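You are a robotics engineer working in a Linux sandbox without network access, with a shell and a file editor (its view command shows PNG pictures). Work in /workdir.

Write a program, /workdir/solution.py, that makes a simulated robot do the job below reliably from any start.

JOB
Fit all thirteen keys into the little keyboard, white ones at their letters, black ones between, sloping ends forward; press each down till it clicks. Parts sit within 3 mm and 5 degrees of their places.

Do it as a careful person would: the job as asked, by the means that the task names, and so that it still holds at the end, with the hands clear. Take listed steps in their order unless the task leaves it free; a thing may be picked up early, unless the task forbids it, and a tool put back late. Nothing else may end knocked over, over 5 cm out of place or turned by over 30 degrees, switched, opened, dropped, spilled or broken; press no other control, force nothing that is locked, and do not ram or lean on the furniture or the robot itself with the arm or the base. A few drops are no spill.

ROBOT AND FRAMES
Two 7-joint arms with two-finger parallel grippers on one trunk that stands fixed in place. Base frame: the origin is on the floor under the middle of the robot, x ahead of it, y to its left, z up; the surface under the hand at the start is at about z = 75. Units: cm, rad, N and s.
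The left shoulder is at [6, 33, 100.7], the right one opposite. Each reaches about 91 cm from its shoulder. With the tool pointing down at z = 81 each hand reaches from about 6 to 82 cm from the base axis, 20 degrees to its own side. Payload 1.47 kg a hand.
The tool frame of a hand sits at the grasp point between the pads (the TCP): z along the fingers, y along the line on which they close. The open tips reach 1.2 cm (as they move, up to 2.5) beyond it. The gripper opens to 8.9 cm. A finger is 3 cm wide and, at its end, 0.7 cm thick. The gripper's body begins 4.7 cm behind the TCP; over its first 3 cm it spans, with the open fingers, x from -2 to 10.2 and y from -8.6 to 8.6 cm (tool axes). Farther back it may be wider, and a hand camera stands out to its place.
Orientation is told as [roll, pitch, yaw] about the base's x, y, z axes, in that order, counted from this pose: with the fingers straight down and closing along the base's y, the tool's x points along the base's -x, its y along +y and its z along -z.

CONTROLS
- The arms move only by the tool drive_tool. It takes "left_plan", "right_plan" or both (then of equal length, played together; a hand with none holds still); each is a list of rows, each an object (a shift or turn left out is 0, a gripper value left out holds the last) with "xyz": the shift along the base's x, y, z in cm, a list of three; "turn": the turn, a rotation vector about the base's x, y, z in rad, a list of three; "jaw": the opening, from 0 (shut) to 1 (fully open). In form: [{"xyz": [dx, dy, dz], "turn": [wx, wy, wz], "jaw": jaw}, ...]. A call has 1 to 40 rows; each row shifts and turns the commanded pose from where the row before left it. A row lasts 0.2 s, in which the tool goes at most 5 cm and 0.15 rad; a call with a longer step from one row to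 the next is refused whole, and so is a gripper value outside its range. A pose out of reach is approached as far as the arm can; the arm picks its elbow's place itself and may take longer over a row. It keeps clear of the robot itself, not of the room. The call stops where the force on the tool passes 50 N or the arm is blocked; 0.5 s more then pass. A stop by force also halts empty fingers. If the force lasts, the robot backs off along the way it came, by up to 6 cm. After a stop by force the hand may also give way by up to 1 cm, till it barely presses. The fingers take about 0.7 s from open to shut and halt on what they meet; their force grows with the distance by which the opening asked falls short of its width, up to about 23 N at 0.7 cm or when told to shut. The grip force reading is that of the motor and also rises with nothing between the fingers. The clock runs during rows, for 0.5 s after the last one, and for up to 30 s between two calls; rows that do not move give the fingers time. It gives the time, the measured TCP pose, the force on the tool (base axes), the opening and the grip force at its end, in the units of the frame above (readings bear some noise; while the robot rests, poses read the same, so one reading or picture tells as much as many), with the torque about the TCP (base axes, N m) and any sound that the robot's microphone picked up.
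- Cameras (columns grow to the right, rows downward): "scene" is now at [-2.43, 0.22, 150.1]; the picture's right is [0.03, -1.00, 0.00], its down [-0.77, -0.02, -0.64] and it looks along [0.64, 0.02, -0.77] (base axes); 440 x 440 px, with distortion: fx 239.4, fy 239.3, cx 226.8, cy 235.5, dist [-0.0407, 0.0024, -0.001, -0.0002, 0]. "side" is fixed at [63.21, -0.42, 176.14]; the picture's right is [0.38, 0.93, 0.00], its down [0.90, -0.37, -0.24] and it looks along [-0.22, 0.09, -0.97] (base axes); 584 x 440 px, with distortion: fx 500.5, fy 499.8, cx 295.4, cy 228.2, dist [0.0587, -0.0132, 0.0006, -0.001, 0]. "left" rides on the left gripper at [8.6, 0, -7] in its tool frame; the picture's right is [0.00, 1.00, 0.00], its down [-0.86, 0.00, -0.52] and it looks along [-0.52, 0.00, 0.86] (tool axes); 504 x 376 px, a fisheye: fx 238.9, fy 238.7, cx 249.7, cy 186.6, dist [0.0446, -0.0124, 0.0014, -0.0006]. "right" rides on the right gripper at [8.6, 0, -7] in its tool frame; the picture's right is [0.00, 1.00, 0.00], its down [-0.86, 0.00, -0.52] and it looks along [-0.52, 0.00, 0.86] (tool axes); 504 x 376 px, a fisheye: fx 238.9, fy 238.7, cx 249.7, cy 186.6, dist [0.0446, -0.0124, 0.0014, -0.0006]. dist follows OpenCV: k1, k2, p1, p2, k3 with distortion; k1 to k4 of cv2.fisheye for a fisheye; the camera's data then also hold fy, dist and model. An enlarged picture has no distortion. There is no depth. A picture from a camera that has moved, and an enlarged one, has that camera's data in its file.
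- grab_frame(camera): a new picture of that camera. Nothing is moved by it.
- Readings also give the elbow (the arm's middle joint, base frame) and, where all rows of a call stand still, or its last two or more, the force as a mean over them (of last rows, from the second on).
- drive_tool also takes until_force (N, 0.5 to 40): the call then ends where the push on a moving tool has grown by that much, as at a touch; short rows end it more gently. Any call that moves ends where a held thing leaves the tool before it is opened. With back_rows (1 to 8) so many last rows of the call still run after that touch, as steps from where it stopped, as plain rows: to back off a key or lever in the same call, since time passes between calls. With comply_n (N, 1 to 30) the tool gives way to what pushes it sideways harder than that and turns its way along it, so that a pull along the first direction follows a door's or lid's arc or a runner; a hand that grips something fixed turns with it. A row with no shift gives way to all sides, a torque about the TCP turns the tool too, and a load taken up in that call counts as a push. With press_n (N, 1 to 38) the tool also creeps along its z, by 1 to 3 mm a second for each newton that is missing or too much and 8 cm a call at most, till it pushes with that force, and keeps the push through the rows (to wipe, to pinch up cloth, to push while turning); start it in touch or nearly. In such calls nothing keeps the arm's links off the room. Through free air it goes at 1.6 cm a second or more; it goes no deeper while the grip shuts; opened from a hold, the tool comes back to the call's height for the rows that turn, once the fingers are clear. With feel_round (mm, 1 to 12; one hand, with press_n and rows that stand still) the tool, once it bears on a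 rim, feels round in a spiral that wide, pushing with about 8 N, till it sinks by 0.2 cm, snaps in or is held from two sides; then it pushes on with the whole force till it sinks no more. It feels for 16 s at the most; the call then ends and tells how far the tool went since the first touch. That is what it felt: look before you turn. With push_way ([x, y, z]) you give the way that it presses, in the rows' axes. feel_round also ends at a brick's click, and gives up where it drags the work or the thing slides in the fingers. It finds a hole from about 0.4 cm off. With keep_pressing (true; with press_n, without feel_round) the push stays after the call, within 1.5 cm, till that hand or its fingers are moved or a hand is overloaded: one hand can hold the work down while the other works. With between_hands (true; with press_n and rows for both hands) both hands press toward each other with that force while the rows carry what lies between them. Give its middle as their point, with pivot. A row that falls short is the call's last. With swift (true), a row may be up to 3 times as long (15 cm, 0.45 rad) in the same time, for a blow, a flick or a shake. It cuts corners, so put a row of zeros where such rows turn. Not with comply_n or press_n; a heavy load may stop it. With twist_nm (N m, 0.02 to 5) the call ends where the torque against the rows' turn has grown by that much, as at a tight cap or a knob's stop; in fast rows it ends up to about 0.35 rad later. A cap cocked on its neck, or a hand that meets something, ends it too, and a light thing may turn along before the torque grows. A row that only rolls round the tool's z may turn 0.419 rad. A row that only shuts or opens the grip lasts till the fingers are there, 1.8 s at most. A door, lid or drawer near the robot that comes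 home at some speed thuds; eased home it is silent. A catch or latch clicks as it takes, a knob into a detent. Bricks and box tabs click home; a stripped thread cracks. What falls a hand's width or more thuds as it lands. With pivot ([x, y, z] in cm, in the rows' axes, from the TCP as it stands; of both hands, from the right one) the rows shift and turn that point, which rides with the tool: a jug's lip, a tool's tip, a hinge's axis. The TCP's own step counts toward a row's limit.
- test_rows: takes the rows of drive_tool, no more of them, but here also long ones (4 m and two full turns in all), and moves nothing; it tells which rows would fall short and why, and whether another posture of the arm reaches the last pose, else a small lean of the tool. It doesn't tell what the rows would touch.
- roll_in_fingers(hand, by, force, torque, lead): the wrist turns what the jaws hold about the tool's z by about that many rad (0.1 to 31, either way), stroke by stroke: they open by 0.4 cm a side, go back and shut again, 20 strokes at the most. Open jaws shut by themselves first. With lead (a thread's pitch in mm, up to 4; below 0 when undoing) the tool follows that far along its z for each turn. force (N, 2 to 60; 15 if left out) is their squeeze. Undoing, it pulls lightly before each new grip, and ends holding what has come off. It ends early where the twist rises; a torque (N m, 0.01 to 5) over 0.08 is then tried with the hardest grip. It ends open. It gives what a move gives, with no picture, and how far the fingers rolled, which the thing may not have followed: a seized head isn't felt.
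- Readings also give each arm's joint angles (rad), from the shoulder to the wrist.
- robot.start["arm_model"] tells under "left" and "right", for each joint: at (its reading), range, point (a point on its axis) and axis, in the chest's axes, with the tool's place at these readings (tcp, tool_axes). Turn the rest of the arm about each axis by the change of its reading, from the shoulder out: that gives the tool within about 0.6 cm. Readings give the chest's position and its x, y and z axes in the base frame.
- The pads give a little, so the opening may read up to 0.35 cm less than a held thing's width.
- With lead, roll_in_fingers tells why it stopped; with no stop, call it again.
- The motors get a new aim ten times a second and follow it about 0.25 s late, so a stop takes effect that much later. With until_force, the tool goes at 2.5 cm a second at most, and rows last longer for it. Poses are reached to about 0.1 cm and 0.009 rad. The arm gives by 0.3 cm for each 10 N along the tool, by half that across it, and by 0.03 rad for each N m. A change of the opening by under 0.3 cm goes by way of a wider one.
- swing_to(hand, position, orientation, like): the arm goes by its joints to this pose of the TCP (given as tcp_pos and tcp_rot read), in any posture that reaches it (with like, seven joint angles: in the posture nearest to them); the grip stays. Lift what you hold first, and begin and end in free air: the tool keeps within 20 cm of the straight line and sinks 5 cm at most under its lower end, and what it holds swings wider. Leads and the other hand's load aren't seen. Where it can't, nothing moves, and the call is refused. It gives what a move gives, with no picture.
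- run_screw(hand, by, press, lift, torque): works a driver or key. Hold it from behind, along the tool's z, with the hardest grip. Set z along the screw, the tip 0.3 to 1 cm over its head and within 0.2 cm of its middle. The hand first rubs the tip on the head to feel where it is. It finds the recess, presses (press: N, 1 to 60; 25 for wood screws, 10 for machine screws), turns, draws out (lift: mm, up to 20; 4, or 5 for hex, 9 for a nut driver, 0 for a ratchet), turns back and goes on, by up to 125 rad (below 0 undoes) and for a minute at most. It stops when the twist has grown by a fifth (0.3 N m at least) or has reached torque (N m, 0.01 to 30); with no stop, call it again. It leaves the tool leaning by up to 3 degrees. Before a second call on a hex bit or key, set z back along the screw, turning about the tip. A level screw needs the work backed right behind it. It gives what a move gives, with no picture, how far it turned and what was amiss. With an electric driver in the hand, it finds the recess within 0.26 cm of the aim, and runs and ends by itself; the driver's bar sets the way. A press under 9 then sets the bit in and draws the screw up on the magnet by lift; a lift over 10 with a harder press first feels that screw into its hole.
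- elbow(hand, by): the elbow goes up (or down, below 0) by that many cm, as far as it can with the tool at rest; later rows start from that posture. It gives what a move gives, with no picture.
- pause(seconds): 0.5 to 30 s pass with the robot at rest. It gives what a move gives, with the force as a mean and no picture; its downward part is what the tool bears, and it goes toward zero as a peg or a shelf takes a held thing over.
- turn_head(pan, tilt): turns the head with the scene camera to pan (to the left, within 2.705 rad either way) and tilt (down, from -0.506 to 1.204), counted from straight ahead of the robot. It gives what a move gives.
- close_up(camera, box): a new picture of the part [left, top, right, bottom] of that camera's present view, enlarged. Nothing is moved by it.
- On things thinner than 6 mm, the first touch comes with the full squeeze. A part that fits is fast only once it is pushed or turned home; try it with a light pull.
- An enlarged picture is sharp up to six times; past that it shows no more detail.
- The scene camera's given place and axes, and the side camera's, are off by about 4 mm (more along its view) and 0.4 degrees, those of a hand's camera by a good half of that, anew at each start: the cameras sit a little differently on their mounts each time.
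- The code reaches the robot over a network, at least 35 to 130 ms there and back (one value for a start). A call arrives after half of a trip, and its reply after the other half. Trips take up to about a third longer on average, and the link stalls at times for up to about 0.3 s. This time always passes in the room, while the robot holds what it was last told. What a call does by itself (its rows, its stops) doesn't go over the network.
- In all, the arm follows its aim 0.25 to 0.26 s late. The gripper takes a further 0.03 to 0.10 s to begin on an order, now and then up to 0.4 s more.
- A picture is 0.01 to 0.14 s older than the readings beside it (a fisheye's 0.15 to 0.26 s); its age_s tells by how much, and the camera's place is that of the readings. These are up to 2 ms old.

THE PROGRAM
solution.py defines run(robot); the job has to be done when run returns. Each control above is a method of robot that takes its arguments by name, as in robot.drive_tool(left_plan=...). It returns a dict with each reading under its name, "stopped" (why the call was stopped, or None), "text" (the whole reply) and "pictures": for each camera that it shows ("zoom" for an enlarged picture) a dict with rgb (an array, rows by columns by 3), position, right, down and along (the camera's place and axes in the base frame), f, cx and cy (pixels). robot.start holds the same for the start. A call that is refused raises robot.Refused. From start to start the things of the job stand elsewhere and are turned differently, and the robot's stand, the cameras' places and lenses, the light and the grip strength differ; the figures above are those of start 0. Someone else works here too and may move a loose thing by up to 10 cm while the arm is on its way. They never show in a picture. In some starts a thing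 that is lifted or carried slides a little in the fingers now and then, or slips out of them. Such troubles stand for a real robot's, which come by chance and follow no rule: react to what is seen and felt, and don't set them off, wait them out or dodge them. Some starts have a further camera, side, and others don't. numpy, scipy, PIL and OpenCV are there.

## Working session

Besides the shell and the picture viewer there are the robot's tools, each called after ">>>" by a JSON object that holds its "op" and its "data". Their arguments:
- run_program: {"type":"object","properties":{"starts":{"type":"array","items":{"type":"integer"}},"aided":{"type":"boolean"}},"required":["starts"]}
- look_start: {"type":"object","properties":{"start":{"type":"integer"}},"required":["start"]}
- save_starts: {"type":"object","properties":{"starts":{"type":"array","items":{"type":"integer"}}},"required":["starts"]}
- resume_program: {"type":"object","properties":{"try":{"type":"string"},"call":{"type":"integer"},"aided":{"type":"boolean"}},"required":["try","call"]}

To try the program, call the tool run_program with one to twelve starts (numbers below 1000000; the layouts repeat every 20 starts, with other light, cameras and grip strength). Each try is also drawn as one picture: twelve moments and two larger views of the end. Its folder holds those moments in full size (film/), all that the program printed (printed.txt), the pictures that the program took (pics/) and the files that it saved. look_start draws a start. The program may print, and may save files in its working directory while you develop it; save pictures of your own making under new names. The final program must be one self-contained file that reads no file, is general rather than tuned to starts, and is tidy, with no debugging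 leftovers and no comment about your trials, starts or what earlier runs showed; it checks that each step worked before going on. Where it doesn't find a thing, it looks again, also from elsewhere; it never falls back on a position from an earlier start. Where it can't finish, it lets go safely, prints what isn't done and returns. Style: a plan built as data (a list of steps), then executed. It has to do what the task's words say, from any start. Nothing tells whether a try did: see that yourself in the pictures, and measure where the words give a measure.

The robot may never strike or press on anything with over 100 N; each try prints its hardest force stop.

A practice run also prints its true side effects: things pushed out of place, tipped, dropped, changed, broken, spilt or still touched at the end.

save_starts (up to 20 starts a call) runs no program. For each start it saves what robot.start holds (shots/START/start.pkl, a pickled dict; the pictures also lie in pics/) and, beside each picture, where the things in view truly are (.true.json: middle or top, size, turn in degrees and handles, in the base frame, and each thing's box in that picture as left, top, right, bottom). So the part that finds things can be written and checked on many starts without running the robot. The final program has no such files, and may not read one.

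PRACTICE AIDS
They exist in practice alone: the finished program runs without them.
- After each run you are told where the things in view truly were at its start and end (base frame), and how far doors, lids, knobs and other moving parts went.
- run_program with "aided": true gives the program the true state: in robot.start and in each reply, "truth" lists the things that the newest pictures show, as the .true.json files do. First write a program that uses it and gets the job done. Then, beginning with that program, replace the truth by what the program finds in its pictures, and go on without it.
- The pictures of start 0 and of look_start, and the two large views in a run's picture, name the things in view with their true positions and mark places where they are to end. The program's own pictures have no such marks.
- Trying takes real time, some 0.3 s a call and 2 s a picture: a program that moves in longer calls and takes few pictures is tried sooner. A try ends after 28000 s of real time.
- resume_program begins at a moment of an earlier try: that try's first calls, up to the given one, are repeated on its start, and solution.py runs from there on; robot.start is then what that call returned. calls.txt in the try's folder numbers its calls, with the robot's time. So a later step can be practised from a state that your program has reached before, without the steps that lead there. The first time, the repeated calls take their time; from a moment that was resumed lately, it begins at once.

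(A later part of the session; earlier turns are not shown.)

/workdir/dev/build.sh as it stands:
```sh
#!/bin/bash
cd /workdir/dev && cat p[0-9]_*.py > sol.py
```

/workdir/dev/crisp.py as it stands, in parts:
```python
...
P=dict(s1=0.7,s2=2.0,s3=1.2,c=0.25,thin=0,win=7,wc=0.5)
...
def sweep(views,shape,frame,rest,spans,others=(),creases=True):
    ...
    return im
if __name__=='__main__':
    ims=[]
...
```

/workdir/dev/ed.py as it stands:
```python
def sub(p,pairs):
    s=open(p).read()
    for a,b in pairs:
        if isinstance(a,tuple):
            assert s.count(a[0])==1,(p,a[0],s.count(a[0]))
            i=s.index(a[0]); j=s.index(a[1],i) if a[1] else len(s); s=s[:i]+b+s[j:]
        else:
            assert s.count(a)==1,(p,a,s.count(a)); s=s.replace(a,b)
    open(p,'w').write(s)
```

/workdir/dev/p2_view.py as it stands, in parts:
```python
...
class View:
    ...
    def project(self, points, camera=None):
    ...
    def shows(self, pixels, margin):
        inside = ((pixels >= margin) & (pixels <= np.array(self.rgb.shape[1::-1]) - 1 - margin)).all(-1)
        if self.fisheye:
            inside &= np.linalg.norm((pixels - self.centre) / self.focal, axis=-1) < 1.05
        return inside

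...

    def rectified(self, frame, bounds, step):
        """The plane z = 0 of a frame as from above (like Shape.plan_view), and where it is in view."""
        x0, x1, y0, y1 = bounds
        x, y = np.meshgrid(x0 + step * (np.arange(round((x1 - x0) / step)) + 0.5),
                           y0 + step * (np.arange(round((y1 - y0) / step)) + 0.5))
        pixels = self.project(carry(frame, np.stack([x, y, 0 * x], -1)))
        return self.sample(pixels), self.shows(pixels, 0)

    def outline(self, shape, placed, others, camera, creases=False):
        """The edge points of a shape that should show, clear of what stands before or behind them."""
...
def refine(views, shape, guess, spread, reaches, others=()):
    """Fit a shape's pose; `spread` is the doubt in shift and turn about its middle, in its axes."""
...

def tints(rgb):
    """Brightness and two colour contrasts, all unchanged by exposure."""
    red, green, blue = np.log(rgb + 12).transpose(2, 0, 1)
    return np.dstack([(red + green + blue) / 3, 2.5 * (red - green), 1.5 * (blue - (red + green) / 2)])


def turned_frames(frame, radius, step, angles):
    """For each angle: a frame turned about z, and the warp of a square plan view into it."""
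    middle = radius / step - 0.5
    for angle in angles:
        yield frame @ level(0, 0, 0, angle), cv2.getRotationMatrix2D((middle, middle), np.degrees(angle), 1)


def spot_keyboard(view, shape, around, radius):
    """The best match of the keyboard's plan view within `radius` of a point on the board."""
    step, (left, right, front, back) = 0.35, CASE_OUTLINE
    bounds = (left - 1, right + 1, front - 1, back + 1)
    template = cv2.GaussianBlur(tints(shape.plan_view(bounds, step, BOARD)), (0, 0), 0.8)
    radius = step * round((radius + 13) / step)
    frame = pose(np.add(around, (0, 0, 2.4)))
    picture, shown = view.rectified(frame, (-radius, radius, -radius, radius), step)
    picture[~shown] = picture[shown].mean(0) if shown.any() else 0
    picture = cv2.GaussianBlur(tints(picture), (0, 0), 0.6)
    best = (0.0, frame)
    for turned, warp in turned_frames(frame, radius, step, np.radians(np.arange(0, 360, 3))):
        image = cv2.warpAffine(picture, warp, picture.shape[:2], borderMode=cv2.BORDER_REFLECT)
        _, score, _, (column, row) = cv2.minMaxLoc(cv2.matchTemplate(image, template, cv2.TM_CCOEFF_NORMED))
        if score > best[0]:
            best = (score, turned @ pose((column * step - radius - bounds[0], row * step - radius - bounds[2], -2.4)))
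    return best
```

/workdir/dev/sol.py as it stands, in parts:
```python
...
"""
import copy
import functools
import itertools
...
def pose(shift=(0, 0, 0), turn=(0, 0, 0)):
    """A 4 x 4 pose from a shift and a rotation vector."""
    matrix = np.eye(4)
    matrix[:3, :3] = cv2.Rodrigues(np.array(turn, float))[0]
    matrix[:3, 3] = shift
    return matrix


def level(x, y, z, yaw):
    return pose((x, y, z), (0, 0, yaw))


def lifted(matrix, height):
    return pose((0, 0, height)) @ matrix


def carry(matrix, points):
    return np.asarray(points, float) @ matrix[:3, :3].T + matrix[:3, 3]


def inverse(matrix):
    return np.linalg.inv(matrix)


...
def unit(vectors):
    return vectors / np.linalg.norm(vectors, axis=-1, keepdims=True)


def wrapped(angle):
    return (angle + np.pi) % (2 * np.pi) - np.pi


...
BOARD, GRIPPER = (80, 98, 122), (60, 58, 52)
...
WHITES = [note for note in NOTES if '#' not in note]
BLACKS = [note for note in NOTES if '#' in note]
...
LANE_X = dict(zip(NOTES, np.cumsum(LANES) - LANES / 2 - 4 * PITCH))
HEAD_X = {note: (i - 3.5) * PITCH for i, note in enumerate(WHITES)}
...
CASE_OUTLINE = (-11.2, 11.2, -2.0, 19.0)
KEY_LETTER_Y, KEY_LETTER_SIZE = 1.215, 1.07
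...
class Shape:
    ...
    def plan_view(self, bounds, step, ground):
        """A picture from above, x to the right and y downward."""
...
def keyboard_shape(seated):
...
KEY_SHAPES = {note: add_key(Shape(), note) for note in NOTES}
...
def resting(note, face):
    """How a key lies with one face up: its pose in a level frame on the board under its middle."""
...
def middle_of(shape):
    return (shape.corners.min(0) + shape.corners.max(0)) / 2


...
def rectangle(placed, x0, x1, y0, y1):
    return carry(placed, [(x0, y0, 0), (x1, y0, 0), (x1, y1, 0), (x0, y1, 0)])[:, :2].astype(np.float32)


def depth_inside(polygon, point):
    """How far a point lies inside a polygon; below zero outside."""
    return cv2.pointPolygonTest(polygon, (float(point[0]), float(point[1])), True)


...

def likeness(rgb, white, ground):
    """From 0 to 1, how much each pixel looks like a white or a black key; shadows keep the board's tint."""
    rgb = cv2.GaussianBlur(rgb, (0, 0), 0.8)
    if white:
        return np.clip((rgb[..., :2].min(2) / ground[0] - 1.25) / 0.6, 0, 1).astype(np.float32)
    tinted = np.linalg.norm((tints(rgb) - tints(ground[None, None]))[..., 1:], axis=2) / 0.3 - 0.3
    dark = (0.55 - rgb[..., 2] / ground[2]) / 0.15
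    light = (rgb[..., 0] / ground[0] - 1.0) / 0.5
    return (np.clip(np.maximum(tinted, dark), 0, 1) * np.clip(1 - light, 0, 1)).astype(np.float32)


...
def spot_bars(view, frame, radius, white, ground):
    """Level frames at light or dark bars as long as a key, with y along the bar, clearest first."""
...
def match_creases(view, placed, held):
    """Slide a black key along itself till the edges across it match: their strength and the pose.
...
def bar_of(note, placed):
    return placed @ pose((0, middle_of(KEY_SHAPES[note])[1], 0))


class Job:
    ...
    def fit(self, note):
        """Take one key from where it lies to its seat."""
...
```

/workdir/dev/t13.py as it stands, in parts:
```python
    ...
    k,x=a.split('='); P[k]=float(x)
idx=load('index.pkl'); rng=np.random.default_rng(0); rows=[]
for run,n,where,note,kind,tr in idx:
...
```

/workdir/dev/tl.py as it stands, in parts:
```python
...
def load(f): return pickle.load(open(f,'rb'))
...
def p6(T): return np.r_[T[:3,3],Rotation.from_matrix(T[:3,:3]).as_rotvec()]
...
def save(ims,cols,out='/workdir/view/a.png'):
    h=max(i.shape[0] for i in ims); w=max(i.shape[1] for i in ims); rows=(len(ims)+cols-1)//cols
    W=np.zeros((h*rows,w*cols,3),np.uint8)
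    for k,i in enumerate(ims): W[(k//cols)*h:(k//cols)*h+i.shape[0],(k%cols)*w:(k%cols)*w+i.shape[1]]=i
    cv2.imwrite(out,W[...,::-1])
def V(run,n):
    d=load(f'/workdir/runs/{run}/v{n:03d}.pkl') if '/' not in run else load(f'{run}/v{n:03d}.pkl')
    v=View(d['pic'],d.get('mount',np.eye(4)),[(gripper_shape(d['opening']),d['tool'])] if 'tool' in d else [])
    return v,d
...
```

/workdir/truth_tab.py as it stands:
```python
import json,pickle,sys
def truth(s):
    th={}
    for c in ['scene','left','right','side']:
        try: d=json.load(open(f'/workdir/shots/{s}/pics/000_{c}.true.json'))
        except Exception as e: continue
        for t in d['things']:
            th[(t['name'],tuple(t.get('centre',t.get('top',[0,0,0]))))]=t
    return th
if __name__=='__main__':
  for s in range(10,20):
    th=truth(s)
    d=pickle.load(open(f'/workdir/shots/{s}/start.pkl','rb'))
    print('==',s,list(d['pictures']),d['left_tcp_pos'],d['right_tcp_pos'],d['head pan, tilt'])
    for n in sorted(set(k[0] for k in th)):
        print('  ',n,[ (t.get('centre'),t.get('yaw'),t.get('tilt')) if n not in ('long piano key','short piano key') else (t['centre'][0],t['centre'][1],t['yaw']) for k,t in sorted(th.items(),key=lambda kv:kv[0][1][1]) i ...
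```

View /workdir/view/a.png

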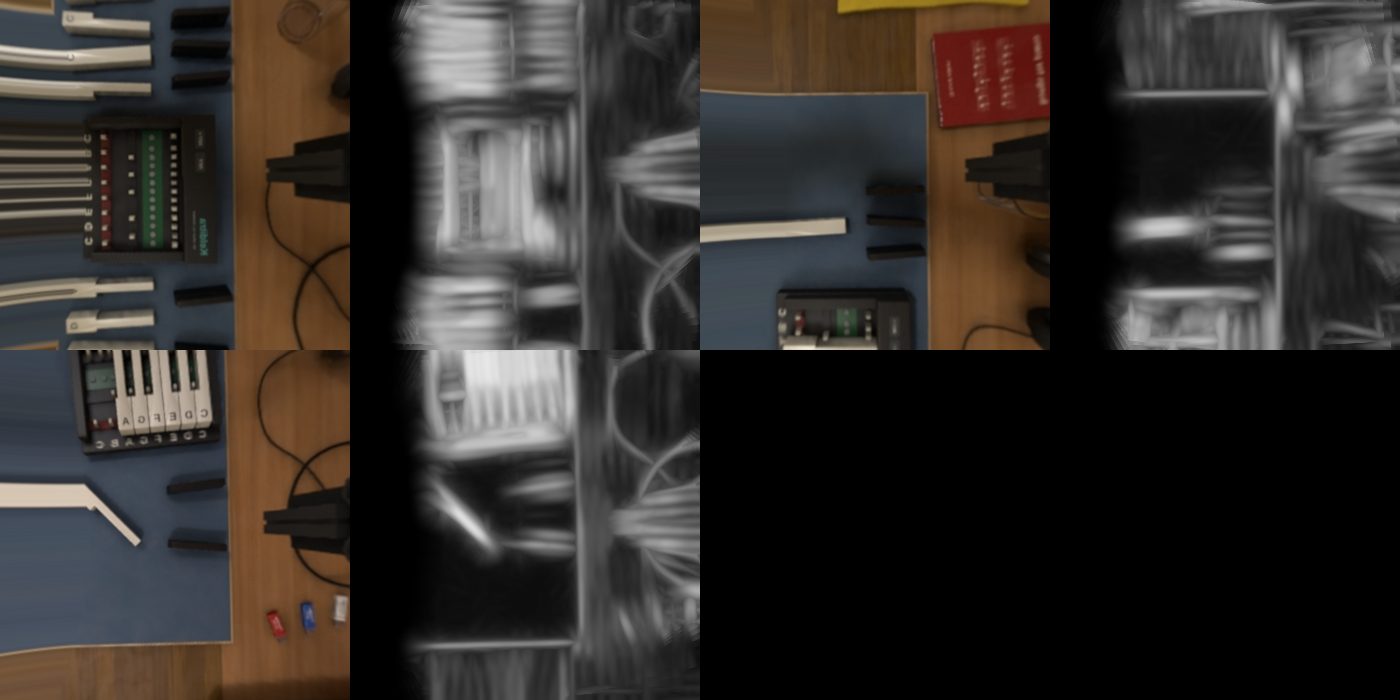

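```bash
cd /workdir/dev && cat > t15.py <<'E'
from crisp import *
def spot2(view,frame,radius,known):
    step=0.25
    plane=lifted(frame,1.7)
    picture,shown=view.rectified(plane,(-radius,radius,-radius,radius),step)
    red,_,blue=np.log(cv2.GaussianBlur(picture,(0,0),0.8)+12).transpose(2,0,1)
    value=np.minimum(red-blue,P['cap'])
    eye=carry(inverse(plane),view.camera[:3,3]); free=shown.astype(np.uint8)
    for shape,at in known:
        c=carry(inverse(plane)@at,shape.corners); c=eye[:2]+(c[:,:2]-eye[:2])*eye[2]/(eye[2]-c[:,2:])
        cv2.fillConvexPoly(free,cv2.convexHull(np.round((c+radius)/step-.5).astype(np.int32)),0)
    free=cv2.erode(free,np.ones((3,3)))>0
    value[~free]=np.percentile(value[free],15)
    angles=np.radians(np.arange(0,180,3)); scores=[]
    for _,warp in turned_frames(frame,radius,step,angles):
        core=cv2.GaussianBlur(cv2.warpAffine(value,warp,value.shape,borderMode=cv2.BORDER_REPLICATE),(0,0),1.3)
        flanks=[np.min([np.roll(core,side*gap,1) for gap in (6,8,10,13)],0) for side in (1,-1)]
        bar=cv2.blur(np.sqrt(np.maximum(core-np.maximum(*flanks),0)),(1,37))**2
        scores.append(cv2.warpAffine(bar,warp,value.shape,flags=cv2.INTER_LINEAR|cv2.WARP_INVERSE_MAP))
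    best,which=np.max(scores,0),np.argmax(scores,0)
    rows,columns=np.nonzero((best==ndimage.maximum_filter(best,9))&(best>P['lt'])&free)
    out=[]
    for r,c in sorted(zip(rows,columns),key=lambda at:-best[at]):
        b=frame@level((c+.5)*step-radius,(r+.5)*step-radius,0,angles[which[r,c]])
        if not any((np.abs(carry(inverse(o),b[:3,3])[:2])<(1.5,6.5)).all() for _,o in out): out.append((best[r,c],b))
    return out,best,picture
P['cap']=0.1; P['lt']=0.08
if __name__=='__main__':
  idx=load('index.pkl'); S=[]; ims=[]; F=[];E=[]
  for run,n,where,note,kind,tr in [o for o in idx if o[2]=='look<overview<survey' and o[5]][::2]:
    v,d=V(run,n); kb=d['keyboard']; c=carry(d['tool'],v.given[:3,3]*0+(8.6-32*np.sin(.22),0,-7+32*np.cos(.22))); c[2]=kb[2,3]
    kbp=rectangle(kb,*CASE_OUTLINE)
    ok=lambda b: depth_inside(d['board'],b[:2,3])>0
    t0=time.time(); new,best,pic=spot2(v,pose(c),28,[(keyboard_shape(d['seated']),kb)]); new=[(s,b) for s,b in new if ok(b)]; dt=time.time()-t0
    def err(b,t):
        T=level(*t['centre'],np.radians(t['yaw'])); e=carry(inverse(T),b[:3,3]); a=wrapped(2*(np.arctan2(b[1,0],b[0,0])-np.radians(t['yaw'])))/2
        return np.abs([e[0],e[1],a])
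    hit=lambda b,t:(err(b,t)<(1.5,3.5,0.25)).all()
    loose=[t for t in tr if depth_inside(kbp,t['centre'])<0]; miss=False
    for t in loose:
        if np.abs(np.subtract(t['centre'][:2],c[:2])).max()>16 or not v.shows(v.project(np.array(t['centre'])),20): continue
        w='long' in t['name']; s=max([s for s,b in new if hit(b,t)]+[0]); S.append((w,s>0,s)); E+=[(w,*err(b,t)) for s,b in new if hit(b,t)]
        if s<0.12: print(run,n,t['name'][:5],t['centre'],t['tilt'],round(s,2)); miss=True
    f_new=[round(float(s),2) for s,b in new if not any(hit(b,t) for t in loose)]; F+=f_new
    if len(ims)<12 and miss: ims+= [cv2.resize(x,None,fx=1.5,fy=1.5) for x in (pic.astype(np.uint8),np.repeat(np.clip(600*best,0,255).astype(np.uint8)[...,None],3,2))]
    S.append((2,0,len(f_new)))
  S=np.array(S,float); print(dt,np.percentile(F,[50,90,100])); E=np.array(E)
  for k in (1,0,2): print(k,(S[:,0]==k).sum(),S[S[:,0]==k,1].mean(),np.percentile(S[S[:,0]==k,2],[0,5,50,100]))
  for k in (1,0): print(np.percentile(E[E[:,0]==k,1:],[50,95,100],axis=0).T.ravel())
  if ims: save(ims,4)
E
python3 t15.py
```

```text
008_start31 24 long  [34.9, 13.2, 76.8] 90 0
008_start31 26 long  [34.9, 13.2, 76.8] 90 0
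008_start31 38 long  [34.9, 13.2, 76.8] 90 0
008_start31 40 long  [34.9, 13.2, 76.8] 90 0
008_start31 49 long  [34.9, 13.2, 76.8] 90 0
008_start31 51 long  [34.9, 13.2, 76.8] 90 0
008_start39 92 short [63.5, -24.5, 77.2] 0 0.12
0.11788558959960938 [0.13 0.25 0.32]
1 135 0.9555555555555556 [0.    0.186 0.299 0.413]
0 129 1.0 [0.118 0.167 0.256 0.339]
2 73 0.0 [0. 0. 2. 8.]
[0.265 0.787 1.234 1.865 2.558 2.997 0.035 0.105 0.157]
[0.145 0.428 0.799 0.138 0.467 1.349 0.035 0.07  0.122]
```

View /workdir/view/a.png

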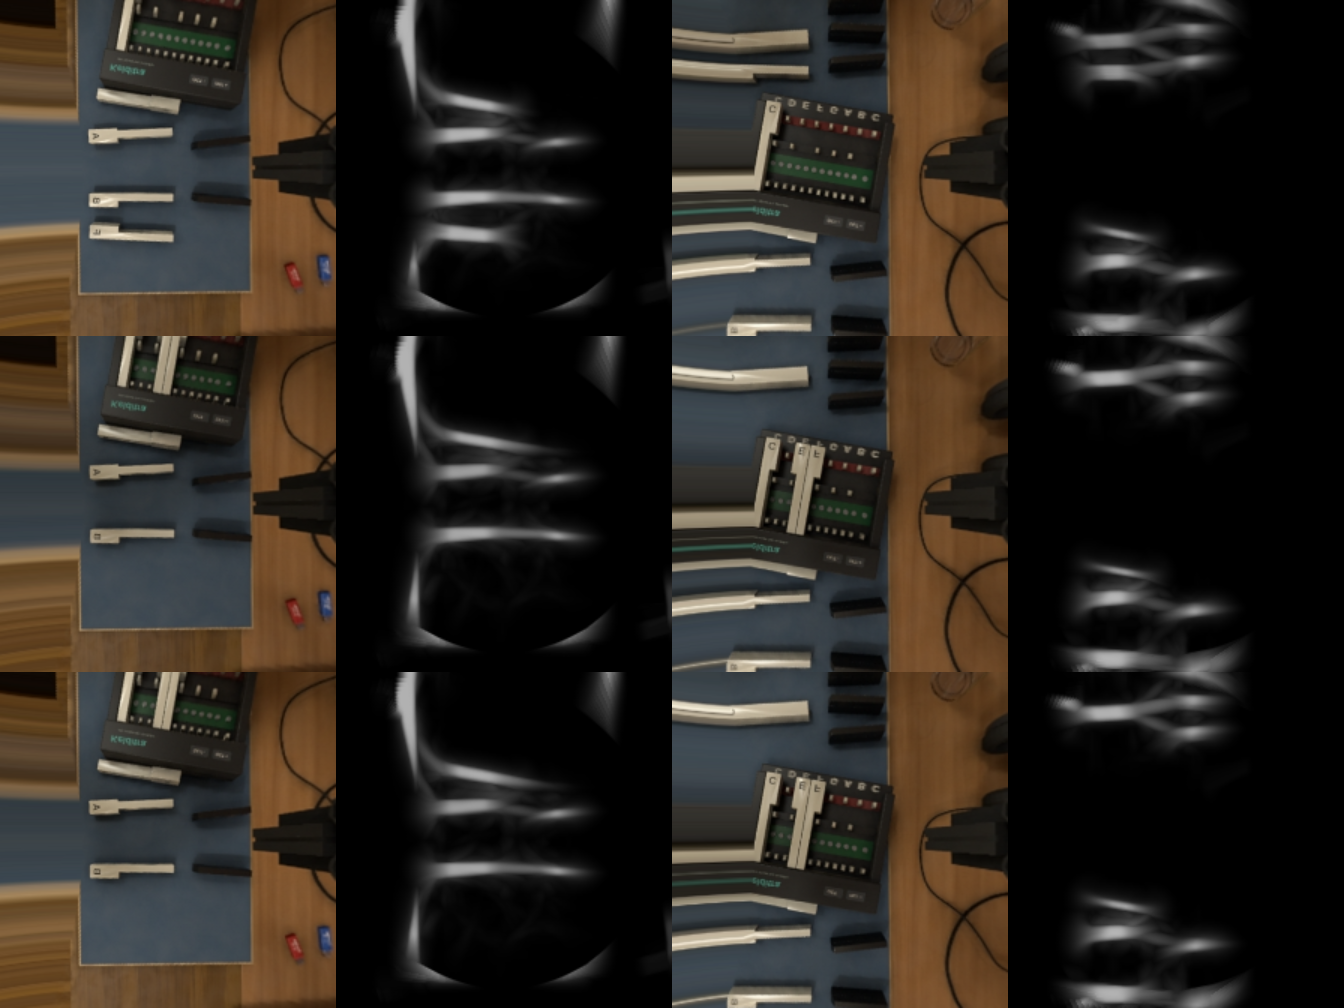

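```bash
cd /workdir/dev && cp sol.py sol_old.py && python3 - <<'E'
from ed import sub
sub('p1_model.py',[("import copy\n","")])
sub('p2_view.py',[('''    def rectified(self''','''    @functools.cached_property
    def crisp_edges(self):
        """Per pixel, how clear a sharp edge is there, times cosine and sine of twice its normal's angle.

        The soft rims of shadows and of highlights drop out.
        """
        root = np.sqrt(self.rgb + 20)
        detail = cv2.GaussianBlur(root, (0, 0), 0.7) - cv2.GaussianBlur(root, (0, 0), 2.0)
        dx, dy = (cv2.Sobel(detail, -1, *order, scale=1 / 8) for order in ((1, 0), (0, 1)))
        tensor = cv2.GaussianBlur(np.dstack([(dx * dx - dy * dy).sum(2), 2 * (dx * dy).sum(2)]), (0, 0), 1.2)
        strength = np.linalg.norm(tensor, axis=2, keepdims=True) ** 0.5 + 1e-6
        return tensor / (strength * (strength + 0.25))

    def rectified(self'''),
('''def tints(rgb):''','''def sweep(views, shape, frame, inside, spans, step, others=(), creases=False):
    """Shift and turn a frame, with a shape at a pose inside it, over a grid within six half `spans`.

    Returns how clear the shape's edges are at the best, those along it and across it counting
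    alike, and the frame there.
    """
    steps = [step] * 3 + [step / 5] * 3
    grid = np.stack(np.meshgrid(*(np.linspace(-span, span, 2 * round(span / size) + 1)
                                  for span, size in zip(spans, steps))), -1).reshape(-1, 6)
    turns = Rotation.from_rotvec(grid[:, 3:]).as_matrix()
    sums, lengths = np.zeros((len(grid), 2)), np.full(2, 1e-9)
    for view in views:
        chosen = view.outline(shape, frame @ inside, others, view.camera, creases)
        points, tangents = shape.edges[chosen[shape.owners[chosen] >= 0], :2].transpose(1, 0, 2)
        if len(points):
            along = np.subtract(*(view.project(carry(frame @ inside, points + k * tangents)) for k in (0.01, 0)))
            angle = 2 * np.arctan2(along[:, 1], along[:, 0])
            moved = carry(inside, points) @ turns.transpose(0, 2, 1) + grid[:, None, :3]
            pixels = view.project(carry(frame, moved)).astype(np.float32)
            edges = cv2.remap(view.crisp_edges, pixels, None, cv2.INTER_LINEAR)
            lengthwise = np.abs(tangents[:, 1]) > 0.9
            weights = np.c_[lengthwise, ~lengthwise] * np.linalg.norm(along, axis=1, keepdims=True)
            sums += np.maximum(-edges[..., 0] * np.cos(angle) - edges[..., 1] * np.sin(angle), 0) @ weights
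            lengths += weights.sum(0)
    clarity = (sums / lengths).mean(1)
    best = grid[clarity.argmax()]
    return clarity.max(), frame @ pose(best[:3], best[3:])


def tints(rgb):''')])
sub('p3_spot.py',[(("def likeness(",None),'''def spot_bars(view, frame, radius, known):
    """Level frames at bars, less blue than the board beside them, with y along the bar; clearest first.

    The `known` things, each a shape and its pose, are painted out.
    """
    step, plane = 0.25, lifted(frame, 1.7)
    picture, shown = view.rectified(plane, (-radius, radius, -radius, radius), step)
    red, _, blue = np.log(cv2.GaussianBlur(picture, (0, 0), 0.8) + 12).transpose(2, 0, 1)
    value, free, eye = np.minimum(red - blue, 0.1), shown.astype(np.uint8), carry(inverse(plane), view.camera[:3, 3])
    for shape, placed in known:
        corners = carry(inverse(plane) @ placed, shape.corners)
        seen_at = eye[:2] + (corners[:, :2] - eye[:2]) * eye[2] / (eye[2] - corners[:, 2:])
        cv2.fillConvexPoly(free, cv2.convexHull(np.round((seen_at + radius) / step - 0.5).astype(np.int32)), 0)
    free = ndimage.binary_erosion(free)
    value[~free] = np.percentile(value[shown], 10)
    angles = np.radians(np.arange(0, 180, 3))
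    scores = []
    for _, warp in turned_frames(frame, radius, step, angles):
        core = cv2.GaussianBlur(cv2.warpAffine(value, warp, value.shape, borderMode=cv2.BORDER_REPLICATE), (0, 0), 1.3)
        flanks = [np.min([np.roll(core, side * gap, 1) for gap in (6, 8, 10, 13)], 0) for side in (1, -1)]
        bar = cv2.blur(np.sqrt(np.maximum(core - np.maximum(*flanks), 0)), (1, 37))
        scores.append(cv2.warpAffine(bar, warp, value.shape, flags=cv2.INTER_LINEAR | cv2.WARP_INVERSE_MAP))
    best, which = np.max(scores, 0), np.argmax(scores, 0)
    rows, columns = np.nonzero((best == ndimage.maximum_filter(best, 9)) & (best > 0.3) & free)
    return [frame @ level((column + 0.5) * step - radius, (row + 0.5) * step - radius, 0, angles[which[row, column]])
            for row, column in sorted(zip(rows, columns), key=lambda at: -best[at])]


def letter_score(views, note, placed):
    """How well a white key's letter shows in the view that faces it best; a half where none faces it."""
    step, slack, x, y = 0.05, 0.2, HEAD_X[note] - LANE_X[note], KEY_LETTER_Y
    facing = [unit(carry(inverse(placed), view.camera[:3, 3]) - (x, y, 1.8))[2] for view in views]
    if max(facing) < 0.3:
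        return 0.5
    bounds = np.array([x - 0.7, x + 0.7, y - 0.8, y + 0.8])
    template = cv2.GaussianBlur(KEY_SHAPES[note].plan_view(bounds, step, BOARD)[..., 0], (0, 0), 0.8)
    picture, _ = views[np.argmax(facing)].rectified(placed @ pose((0, 0, 1.8)), bounds + (-slack, slack) * 2, step)
    return cv2.matchTemplate(picture[..., 0], template, cv2.TM_CCOEFF_NORMED).max()


def match_key(views, note, face, bar, others):
    """Fit a key that rests with one face up to a bar, whichever way round is better: score and pose."""
    fits, rest = [], resting(note, face)
    for frame in (bar, bar @ level(0, 0, 0, np.pi)):
        for spans, step in (((1.5, 0, 0, 0, 0, 0.24), 0.1), ((0, 3.5, 0, 0, 0, 0), 0.05), ((0.15, 0.15, 0, 0, 0, 0.02), 0.05)):
            score, frame = sweep(views, KEY_SHAPES[note], frame, rest, spans, step, others, note in BLACKS)
        if note in WHITES:
            score += 0.3 * letter_score(views, note, frame @ rest) - 0.3
        fits.append((score, frame @ rest))
    return max(fits, key=lambda fit: fit[0])


MIN_SCORE, SURE_SCORE = 0.4, 0.5


def identify(views, notes, bar, others):
    """For each of the notes, the score and the pose of its key if that is what lies at a bar."""
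    kinds = [note for note in notes if note in WHITES] + [note for note in notes if note in BLACKS][:1]
    fits = {note: match_key(views, note, 0, bar, others) for note in kinds}
    for face in (1, 2, 3):
        for note in kinds:
            fits[note] = max(fits[note], match_key(views, note, face, bar, others), key=lambda fit: fit[0])
    return {note: fits.get(note, fits[kinds[-1]]) for note in notes}
''')])
E
./build.sh; cat > t16.py <<'E'
from tl import *
idx=load('index.pkl'); rng=np.random.default_rng(0); W=[];B=[]
for run,n,where,note,kind,tr in [o for o in idx if 'inspect' in o[2] and o[5]][::4]:
    v,d=V(run,n); tp=d['tool'][:2,3]
    t=min(tr,key=lambda x:np.linalg.norm(x['centre'][:2]-tp))
    if np.linalg.norm(t['centre'][:2]-tp)>2.5: continue
    white='long' in t['name']; fl=d['keyboard'][2,3]; true=level(*t['centre'][:2],fl,np.radians(t['yaw']))
    bar=true@level(rng.uniform(-1,1),rng.uniform(-1,1)*(1+2*white),0,rng.uniform(-.15,.15))
    t0=time.time(); r={(k,f):match_key([v],k,f,bar,()) for k in WHITES+['C#'] for f in range(4)}
    o=sorted(r,key=lambda k:-r[k][0]); k,f=o[0]
    e=p6(inverse(true@resting(k,0))@r[o[0]][1])
    was=min(d['loose'],key=lambda k:np.linalg.norm(bar_of(k,d['loose'][k])[:2,3]-tp))
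    oth=max(r[x][0] for x in r if (x[0] in WHITES)!=white); fo=max(r[x][0] for x in r if x[1])
    (W if white else B).append((r[o[0]][0],r[o[0]][0]-r[o[1]][0],fo,oth,e[0],e[1],e[5]))
    if f or (k!=was and white) or abs(e[5])>0.1 or r[o[0]][0]-r[o[1]][0]<0.03: print(run,n,was,[(x,round(float(r[x][0]),2)) for x in o[:3]],e)
print(time.time()-t0)
for A in (W,B): print(len(A)); print(np.percentile(A,[0,50,100],axis=0))
E
time python3 t16.py
```

```text
008_start37 66 F# [(('E', 0), 0.68), (('B', 0), 0.62), (('C', 2), 0.54)] [-0.142  0.05   0.     0.     0.    -0.027]
1.121406078338623
28
[[ 0.659  0.045  0.545  0.275 -0.145 -0.047 -0.03 ]
 [ 0.759  0.067  0.64   0.558 -0.016  0.036 -0.004]
 [ 0.831  0.131  0.707  0.672  0.185  0.133  0.035]]
18
[[ 0.566  0.104  0.438  0.252 -0.106 -0.12  -0.026]
 [ 0.634  0.137  0.485  0.3    0.026  0.056 -0.002]
 [ 0.685  0.171  0.544  0.418  0.145  0.183  0.017]]
real	0m51.889s
user	0m52.750s
sys	0m1.135s
```

```bash
cd /workdir/dev && python3 - <<'E'
from ed import sub
sub('p2_view.py',[('''    Returns how clear the shape's edges are at the best, those along it and across it counting
    alike, and the frame there.''','''    Returns how clear the shape's edges are at the best, and the frame there. Half of that is for
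    the edges along the shape, and half for those across it at the end where they are the fainter.'''),
("np.zeros((len(grid), 2)), np.full(2, 1e-9)","np.zeros((len(grid), 3)), np.zeros(3)"),
('''            lengthwise = np.abs(tangents[:, 1]) > 0.9
            weights = np.c_[lengthwise, ~lengthwise] * np.linalg.norm(along, axis=1, keepdims=True)
''','''            groups = np.where(np.abs(tangents[:, 1]) > 0.9, 0, 1 + (points[:, 1] > middle_of(shape)[1]))
            weights = np.eye(3)[groups] * np.linalg.norm(along, axis=1, keepdims=True)
'''),
('''    clarity = (sums / lengths).mean(1)
''','''    if not lengths[0] or not lengths[1:].any():
        return 0.0, frame
    means = (sums / np.maximum(lengths, 1e-9))[:, lengths > 0]
    clarity = (means[:, 0] + means[:, 1:].min(1)) / 2
''')])
E
./build.sh; python3 t16.py
cat > t17.py <<'E'
from tl import *
import sol_old as old
idx=load('index.pkl'); R=[]
for run,n,where,note,kind,tr in [o for o in idx if 'measure_both' in o[2] and o[4]=='zoom' and '#' in o[3] and o[0]>'007']:
    v,d=V(run,n); v0,_=V(run,n-1); sh=KEY_SHAPES[note]; key=d['tool']@d['hold']; body=keyboard_shape(d['seated']); oth=[(body,d['keyboard'])]
    _,k1=old.match_creases(v,key,True); k1,s1=refine([v0,v],sh,k1,(0.05,0,0,0,0.01,0.006),(0.25,0.12,0.08),oth)
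    t0=time.time(); c=pose((0,4.5,1.7)); fr=key@c
    for spans,step in (((0,1,0.6,0.2,0,0),0.1),((0,0.1,0.1,0.02,0,0),0.025)):
        s,fr=sweep([v],sh,fr,inverse(c),spans,step,oth,True)
    k2,s2=refine([v0,v],sh,fr@inverse(c),(0.05,0,0,0,0.01,0.006),(0.25,0.12,0.08),oth)
    a,b=(p6(inverse(key@c)@k@c) for k in (k1,k2)); R.append(np.r_[s,s2,a[1:4],b[1:4],(b-a)[:4]])
    if np.abs((b-a)[:3]).max()>0.1: print(run,n,R[-1])
print(time.time()-t0,len(R)); print(np.percentile(R,[0,10,50,90,100],axis=0))
E
python3 t17.py
```

```text
008_start37 66 F# [(('E', 0), 0.68), (('B', 0), 0.61), (('C', 2), 0.54)] [-0.142  0.05   0.     0.     0.    -0.027]
1.3313899040222168
28
[[ 0.652  0.046  0.543  0.267 -0.187 -0.047 -0.03 ]
 [ 0.754  0.068  0.633  0.482 -0.016  0.036 -0.003]
 [ 0.83   0.134  0.706  0.562  0.206  0.133  0.035]]
18
[[ 0.541  0.106  0.4    0.183 -0.105 -0.12  -0.026]
 [ 0.611  0.153  0.453  0.248  0.027  0.088 -0.001]
 [ 0.667  0.214  0.515  0.318  0.129  0.233  0.017]]
007_start1 50 [ 0.48   0.796 -0.    -0.35  -0.01   0.15  -0.525 -0.    -0.011  0.15  -0.175  0.01 ]
007_start1 54 [ 0.49   0.736 -0.3   -0.6    0.13   0.1   -0.3   -0.01  -0.014  0.4    0.3   -0.14 ]
007_start1 56 [ 0.472  0.82  -0.375  0.05   0.19   0.25  -0.476 -0.005  0.04   0.625 -0.526 -0.195]
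007_start1 60 [ 0.493  0.762 -0.275 -0.1    0.075  0.675 -0.576  0.02  -0.031  0.95  -0.476 -0.055]
007_start1 62 [ 0.45   0.843 -0.475 -0.45   0.11  -0.414 -0.578  0.125 -0.001  0.061 -0.128  0.015]
007_start1 64 [ 0.556  0.665 -0.2   -0.05   0.065  0.7   -0.325  0.005  0.008  0.9   -0.275 -0.06 ]
007_start1 71 [ 0.569  0.822  0.025 -0.    -0.01   0.149 -0.226  0.005 -0.005  0.124 -0.226  0.015]
007_start1 75 [ 0.577  0.861  0.    -0.    -0.01   0.125 -0.25   0.005 -0.004  0.125 -0.25   0.015]
007_start1 79 [ 0.451  0.831 -0.    -0.    -0.01   0.173 -0.277 -0.01   0.009  0.173 -0.277  0.   ]
007_start1 83 [ 0.408  0.809  0.075 -0.05  -0.01   0.225 -0.325 -0.01   0.009  0.15  -0.275  0.   ]
007_start1 85 [ 0.493  0.743 -0.35  -0.35   0.135 -0.122 -0.61   0.19   0.013  0.228 -0.26   0.055]
007_start2 52 [ 0.434  0.65   0.05   0.049 -0.01  -0.204  0.696  0.035 -0.017 -0.254  0.646  0.045]
007_start2 56 [ 0.52   0.788  0.075  0.05   0.    -0.125  0.5    0.005  0.009 -0.2    0.45   0.005]
007_start2 64 [ 0.63   0.755 -0.375 -0.3    0.145 -0.025  0.    -0.02  -0.008  0.35   0.301 -0.165]
007_start2 66 [ 0.627  0.696 -0.4   -0.35   0.145 -0.101  0.075 -0.02  -0.041  0.3    0.425 -0.165]
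007_start3 39 [ 0.618  0.745 -0.4   -0.3    0.13  -0.049  0.026 -0.035 -0.038  0.351  0.326 -0.165]
007_start3 43 [ 0.507  0.87   0.05  -0.    -0.005 -0.025  0.125 -0.01  -0.001 -0.075  0.125 -0.005]
007_start3 48 [ 0.521  0.73  -0.35  -0.3    0.14  -0.633  0.245  0.15   0.03  -0.283  0.545  0.01 ]
008_start24 48 [ 0.485  0.631  0.075  0.15   0.005 -0.05   0.375 -0.    -0.021 -0.125  0.225 -0.005]
008_start24 54 [ 0.464  0.754 -0.05   0.15   0.005  0.026  0.026  0.01   0.005  0.076 -0.124  0.005]
008_start24 56 [ 0.569  0.808  0.075 -0.15  -0.01   0.123 -0.275 -0.015  0.001  0.048 -0.125 -0.005]
008_start24 59 [ 0.42   0.714  0.025 -0.    -0.01  -0.15   0.475  0.01   0.01  -0.175  0.475  0.02 ]
008_start24 62 [ 0.421  0.814  0.    -0.    -0.    -0.1    0.225  0.     0.006 -0.1    0.225  0.   ]
008_start25 63 [ 0.487  0.63  -0.075 -0.    -0.005 -0.273  0.276 -0.03   0.003 -0.198  0.276 -0.025]
008_start25 73 [ 0.436  0.538 -0.15  -0.     0.005 -0.6    0.4   -0.045  0.003 -0.45   0.4   -0.05 ]
008_start26 45 [ 0.587  0.895 -0.05   0.3   -0.    -0.025  0.1   -0.015 -0.01   0.025 -0.2   -0.015]
008_start26 47 [ 0.687  0.907  0.05  -0.3   -0.01   0.124 -0.45  -0.015  0.005  0.074 -0.15  -0.005]
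008_start26 50 [ 0.566  0.885 -0.1    0.2    0.    -0.05  -0.05  -0.005  0.003  0.05  -0.25  -0.005]
008_start26 53 [ 0.607  0.794 -0.125  0.15   0.035 -0.174  0.251  0.015  0.002 -0.049  0.101 -0.02 ]
008_start26 55 [ 0.635  0.839 -0.025 -0.1   -0.05   0.124 -0.326 -0.02  -0.004  0.149 -0.226  0.03 ]
008_start27 39 [ 0.619  0.849 -0.15   0.2   -0.005 -0.052 -0.001 -0.015 -0.015  0.098 -0.201 -0.01 ]
008_start27 41 [ 0.532  0.803  0.05  -0.15  -0.01   0.025 -0.05   0.     0.001 -0.025  0.1    0.01 ]
008_start27 48 [ 0.533  0.785  0.     0.05  -0.015 -0.052  0.199 -0.025  0.003 -0.052  0.149 -0.01 ]
008_start28 36 [ 0.524  0.76  -0.1    0.05  -0.01  -0.299  0.575  0.02   0.004 -0.199  0.525  0.03 ]
008_start28 39 [ 0.503  0.733 -0.125  0.3    0.015 -0.2    0.45   0.01   0.001 -0.075  0.15  -0.005]
008_start28 44 [ 0.542  0.785  0.025  0.05   0.005 -0.05   0.25  -0.005 -0.002 -0.075  0.2   -0.01 ]
008_start28 47 [ 0.535  0.687  0.075  0.05  -0.005 -0.078  0.324 -0.045  0.006 -0.153  0.274 -0.04 ]
008_start29 42 [ 0.46   0.863  0.15  -0.15   0.015  0.249 -0.326  0.005  0.011  0.099 -0.176 -0.01 ]
008_start29 45 [ 0.517  0.829  0.125 -0.15   0.015  0.2   -0.275  0.01   0.006  0.075 -0.125 -0.005]
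008_start29 50 [ 0.486  0.787  0.1   -0.1    0.015  0.202 -0.275 -0.     0.01   0.102 -0.175 -0.015]
008_start31 70 [ 0.71   0.613 -0.175  0.05  -0.005 -0.1   -0.1   -0.005 -0.003  0.075 -0.15  -0.   ]
008_start31 73 [ 0.625  0.552 -0.15   0.1   -0.005  0.077 -0.574 -0.065  0.027  0.227 -0.674 -0.06 ]
008_start31 75 [ 0.633  0.513  0.05  -0.     0.005  0.223 -0.501 -0.035  0.012  0.173 -0.501 -0.04 ]
008_start31 78 [ 0.659  0.636 -0.2    0.05  -0.005  0.022 -0.228  0.03   0.001  0.222 -0.278  0.035]
008_start31 81 [ 0.568  0.799  0.25   0.05  -0.015  0.327 -0.099 -0.035 -0.002  0.077 -0.149 -0.02 ]
008_start31 84 [ 0.56   0.778  0.075  0.15  -0.03   0.174 -0.049 -0.04  -0.005  0.099 -0.199 -0.01 ]
008_start32 45 [ 0.391  0.901 -0.05   0.15   0.005 -0.025  0.05   0.005  0.004  0.025 -0.1    0.   ]
008_start32 48 [ 0.565  0.828 -0.1    0.1   -0.005  0.025 -0.2   -0.015 -0.007  0.125 -0.3   -0.01 ]
008_start33 45 [ 0.487  0.869 -0.05   0.1   -0.01   0.05  -0.05   0.005 -0.011  0.1   -0.15   0.015]
008_start33 53 [ 0.374  0.857  0.025  0.05  -0.01   0.1   -0.05   0.    -0.004  0.075 -0.1    0.01 ]
008_start35 49 [ 0.502  0.824  0.     0.25   0.     0.124 -0.025 -0.015 -0.004  0.124 -0.275 -0.015]
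008_start35 51 [ 0.647  0.912 -0.05  -0.    -0.005  0.025 -0.201 -0.02  -0.008  0.075 -0.201 -0.015]
008_start35 53 [ 0.698  0.855 -0.025 -0.     0.005  0.101 -0.25  -0.005 -0.014  0.126 -0.25  -0.01 ]
008_start35 55 [ 0.663  0.804  0.1   -0.2   -0.01   0.075 -0.075 -0.     0.005 -0.025  0.125  0.01 ]
008_start35 61 [ 0.516  0.931 -0.175  0.3    0.005  0.    -0.1   -0.02  -0.015  0.175 -0.4   -0.025]
008_start35 63 [ 0.575  0.601  0.15  -0.35  -0.015 -0.076  0.148  0.01   0.028 -0.226  0.499  0.025]
008_start35 68 [ 0.593  0.874  0.     0.05  -0.01   0.075 -0.05  -0.005  0.001  0.075 -0.1    0.005]
008_start35 73 [ 0.552  0.885  0.025 -0.    -0.01   0.073 -0.101 -0.015  0.001  0.048 -0.101 -0.005]
008_start37 53 [ 0.63   0.884  0.05  -0.2   -0.005  0.125 -0.35  -0.01   0.001  0.075 -0.15  -0.005]
008_start37 55 [ 0.62   0.814 -0.025  0.15   0.015  0.05  -0.075 -0.01  -0.009  0.075 -0.225 -0.025]
008_start37 59 [ 0.327  0.609  0.05   0.05  -0.01   0.346 -0.702 -0.05  -0.011  0.296 -0.752 -0.04 ]
008_start37 77 [ 0.38   0.783  0.1   -0.05   0.01   0.175 -0.175  0.005  0.004  0.075 -0.125 -0.005]
008_start37 80 [ 0.399  0.72   0.025 -0.05  -0.005  0.227 -0.149  0.04   0.008  0.202 -0.099  0.045]
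008_start39 68 [ 0.318  0.779 -0.175  0.25   0.02  -0.025 -0.15  -0.005  0.011  0.15  -0.4   -0.025]
008_start39 70 [ 0.516  0.823 -0.375 -0.15   0.175  0.099 -0.375 -0.025  0.023  0.474 -0.225 -0.2  ]
008_start39 74 [ 0.538  0.822  0.15  -0.35   0.095  0.451 -0.591 -0.2    0.024  0.301 -0.241 -0.295]
008_start39 76 [ 0.497  0.708 -0.    -0.2    0.01  -0.078  0.651  0.04  -0.026 -0.078  0.851  0.03 ]
008_start39 78 [ 0.494  0.522 -0.    -0.05   0.005 -0.101  0.375 -0.035 -0.008 -0.101  0.425 -0.04 ]
008_start39 100 [ 0.523  0.771 -0.425  0.05   0.175  0.146 -0.402 -0.035  0.034  0.571 -0.452 -0.21 ]
008_start39 102 [ 0.519  0.766 -0.425  0.05   0.17   0.146 -0.402 -0.04   0.035  0.571 -0.452 -0.21 ]
008_start39 104 [ 0.494  0.787 -0.425  0.05   0.165  0.125 -0.301 -0.03   0.031  0.55  -0.351 -0.195]
008_start39 107 [ 0.42   0.79  -0.05   0.1    0.01   0.025 -0.025 -0.005  0.003  0.075 -0.125 -0.015]
0.1768193244934082 106
[[ 0.318  0.513 -0.475 -0.6   -0.05  -0.633 -0.702 -0.2   -0.041 -0.45  -0.752 -0.295]
 [ 0.427  0.643 -0.325 -0.3   -0.012 -0.137 -0.426 -0.035 -0.011 -0.1   -0.289 -0.06 ]
 [ 0.524  0.806 -0.    -0.    -0.005  0.026 -0.05  -0.005  0.001  0.05  -0.075 -0.005]
 [ 0.63   0.889  0.1    0.15   0.13   0.201  0.263  0.02   0.012  0.3    0.313  0.015]
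 [ 0.71   0.931  0.25   0.3    0.19   0.7    0.696  0.19   0.04   0.95   0.851  0.055]]
```

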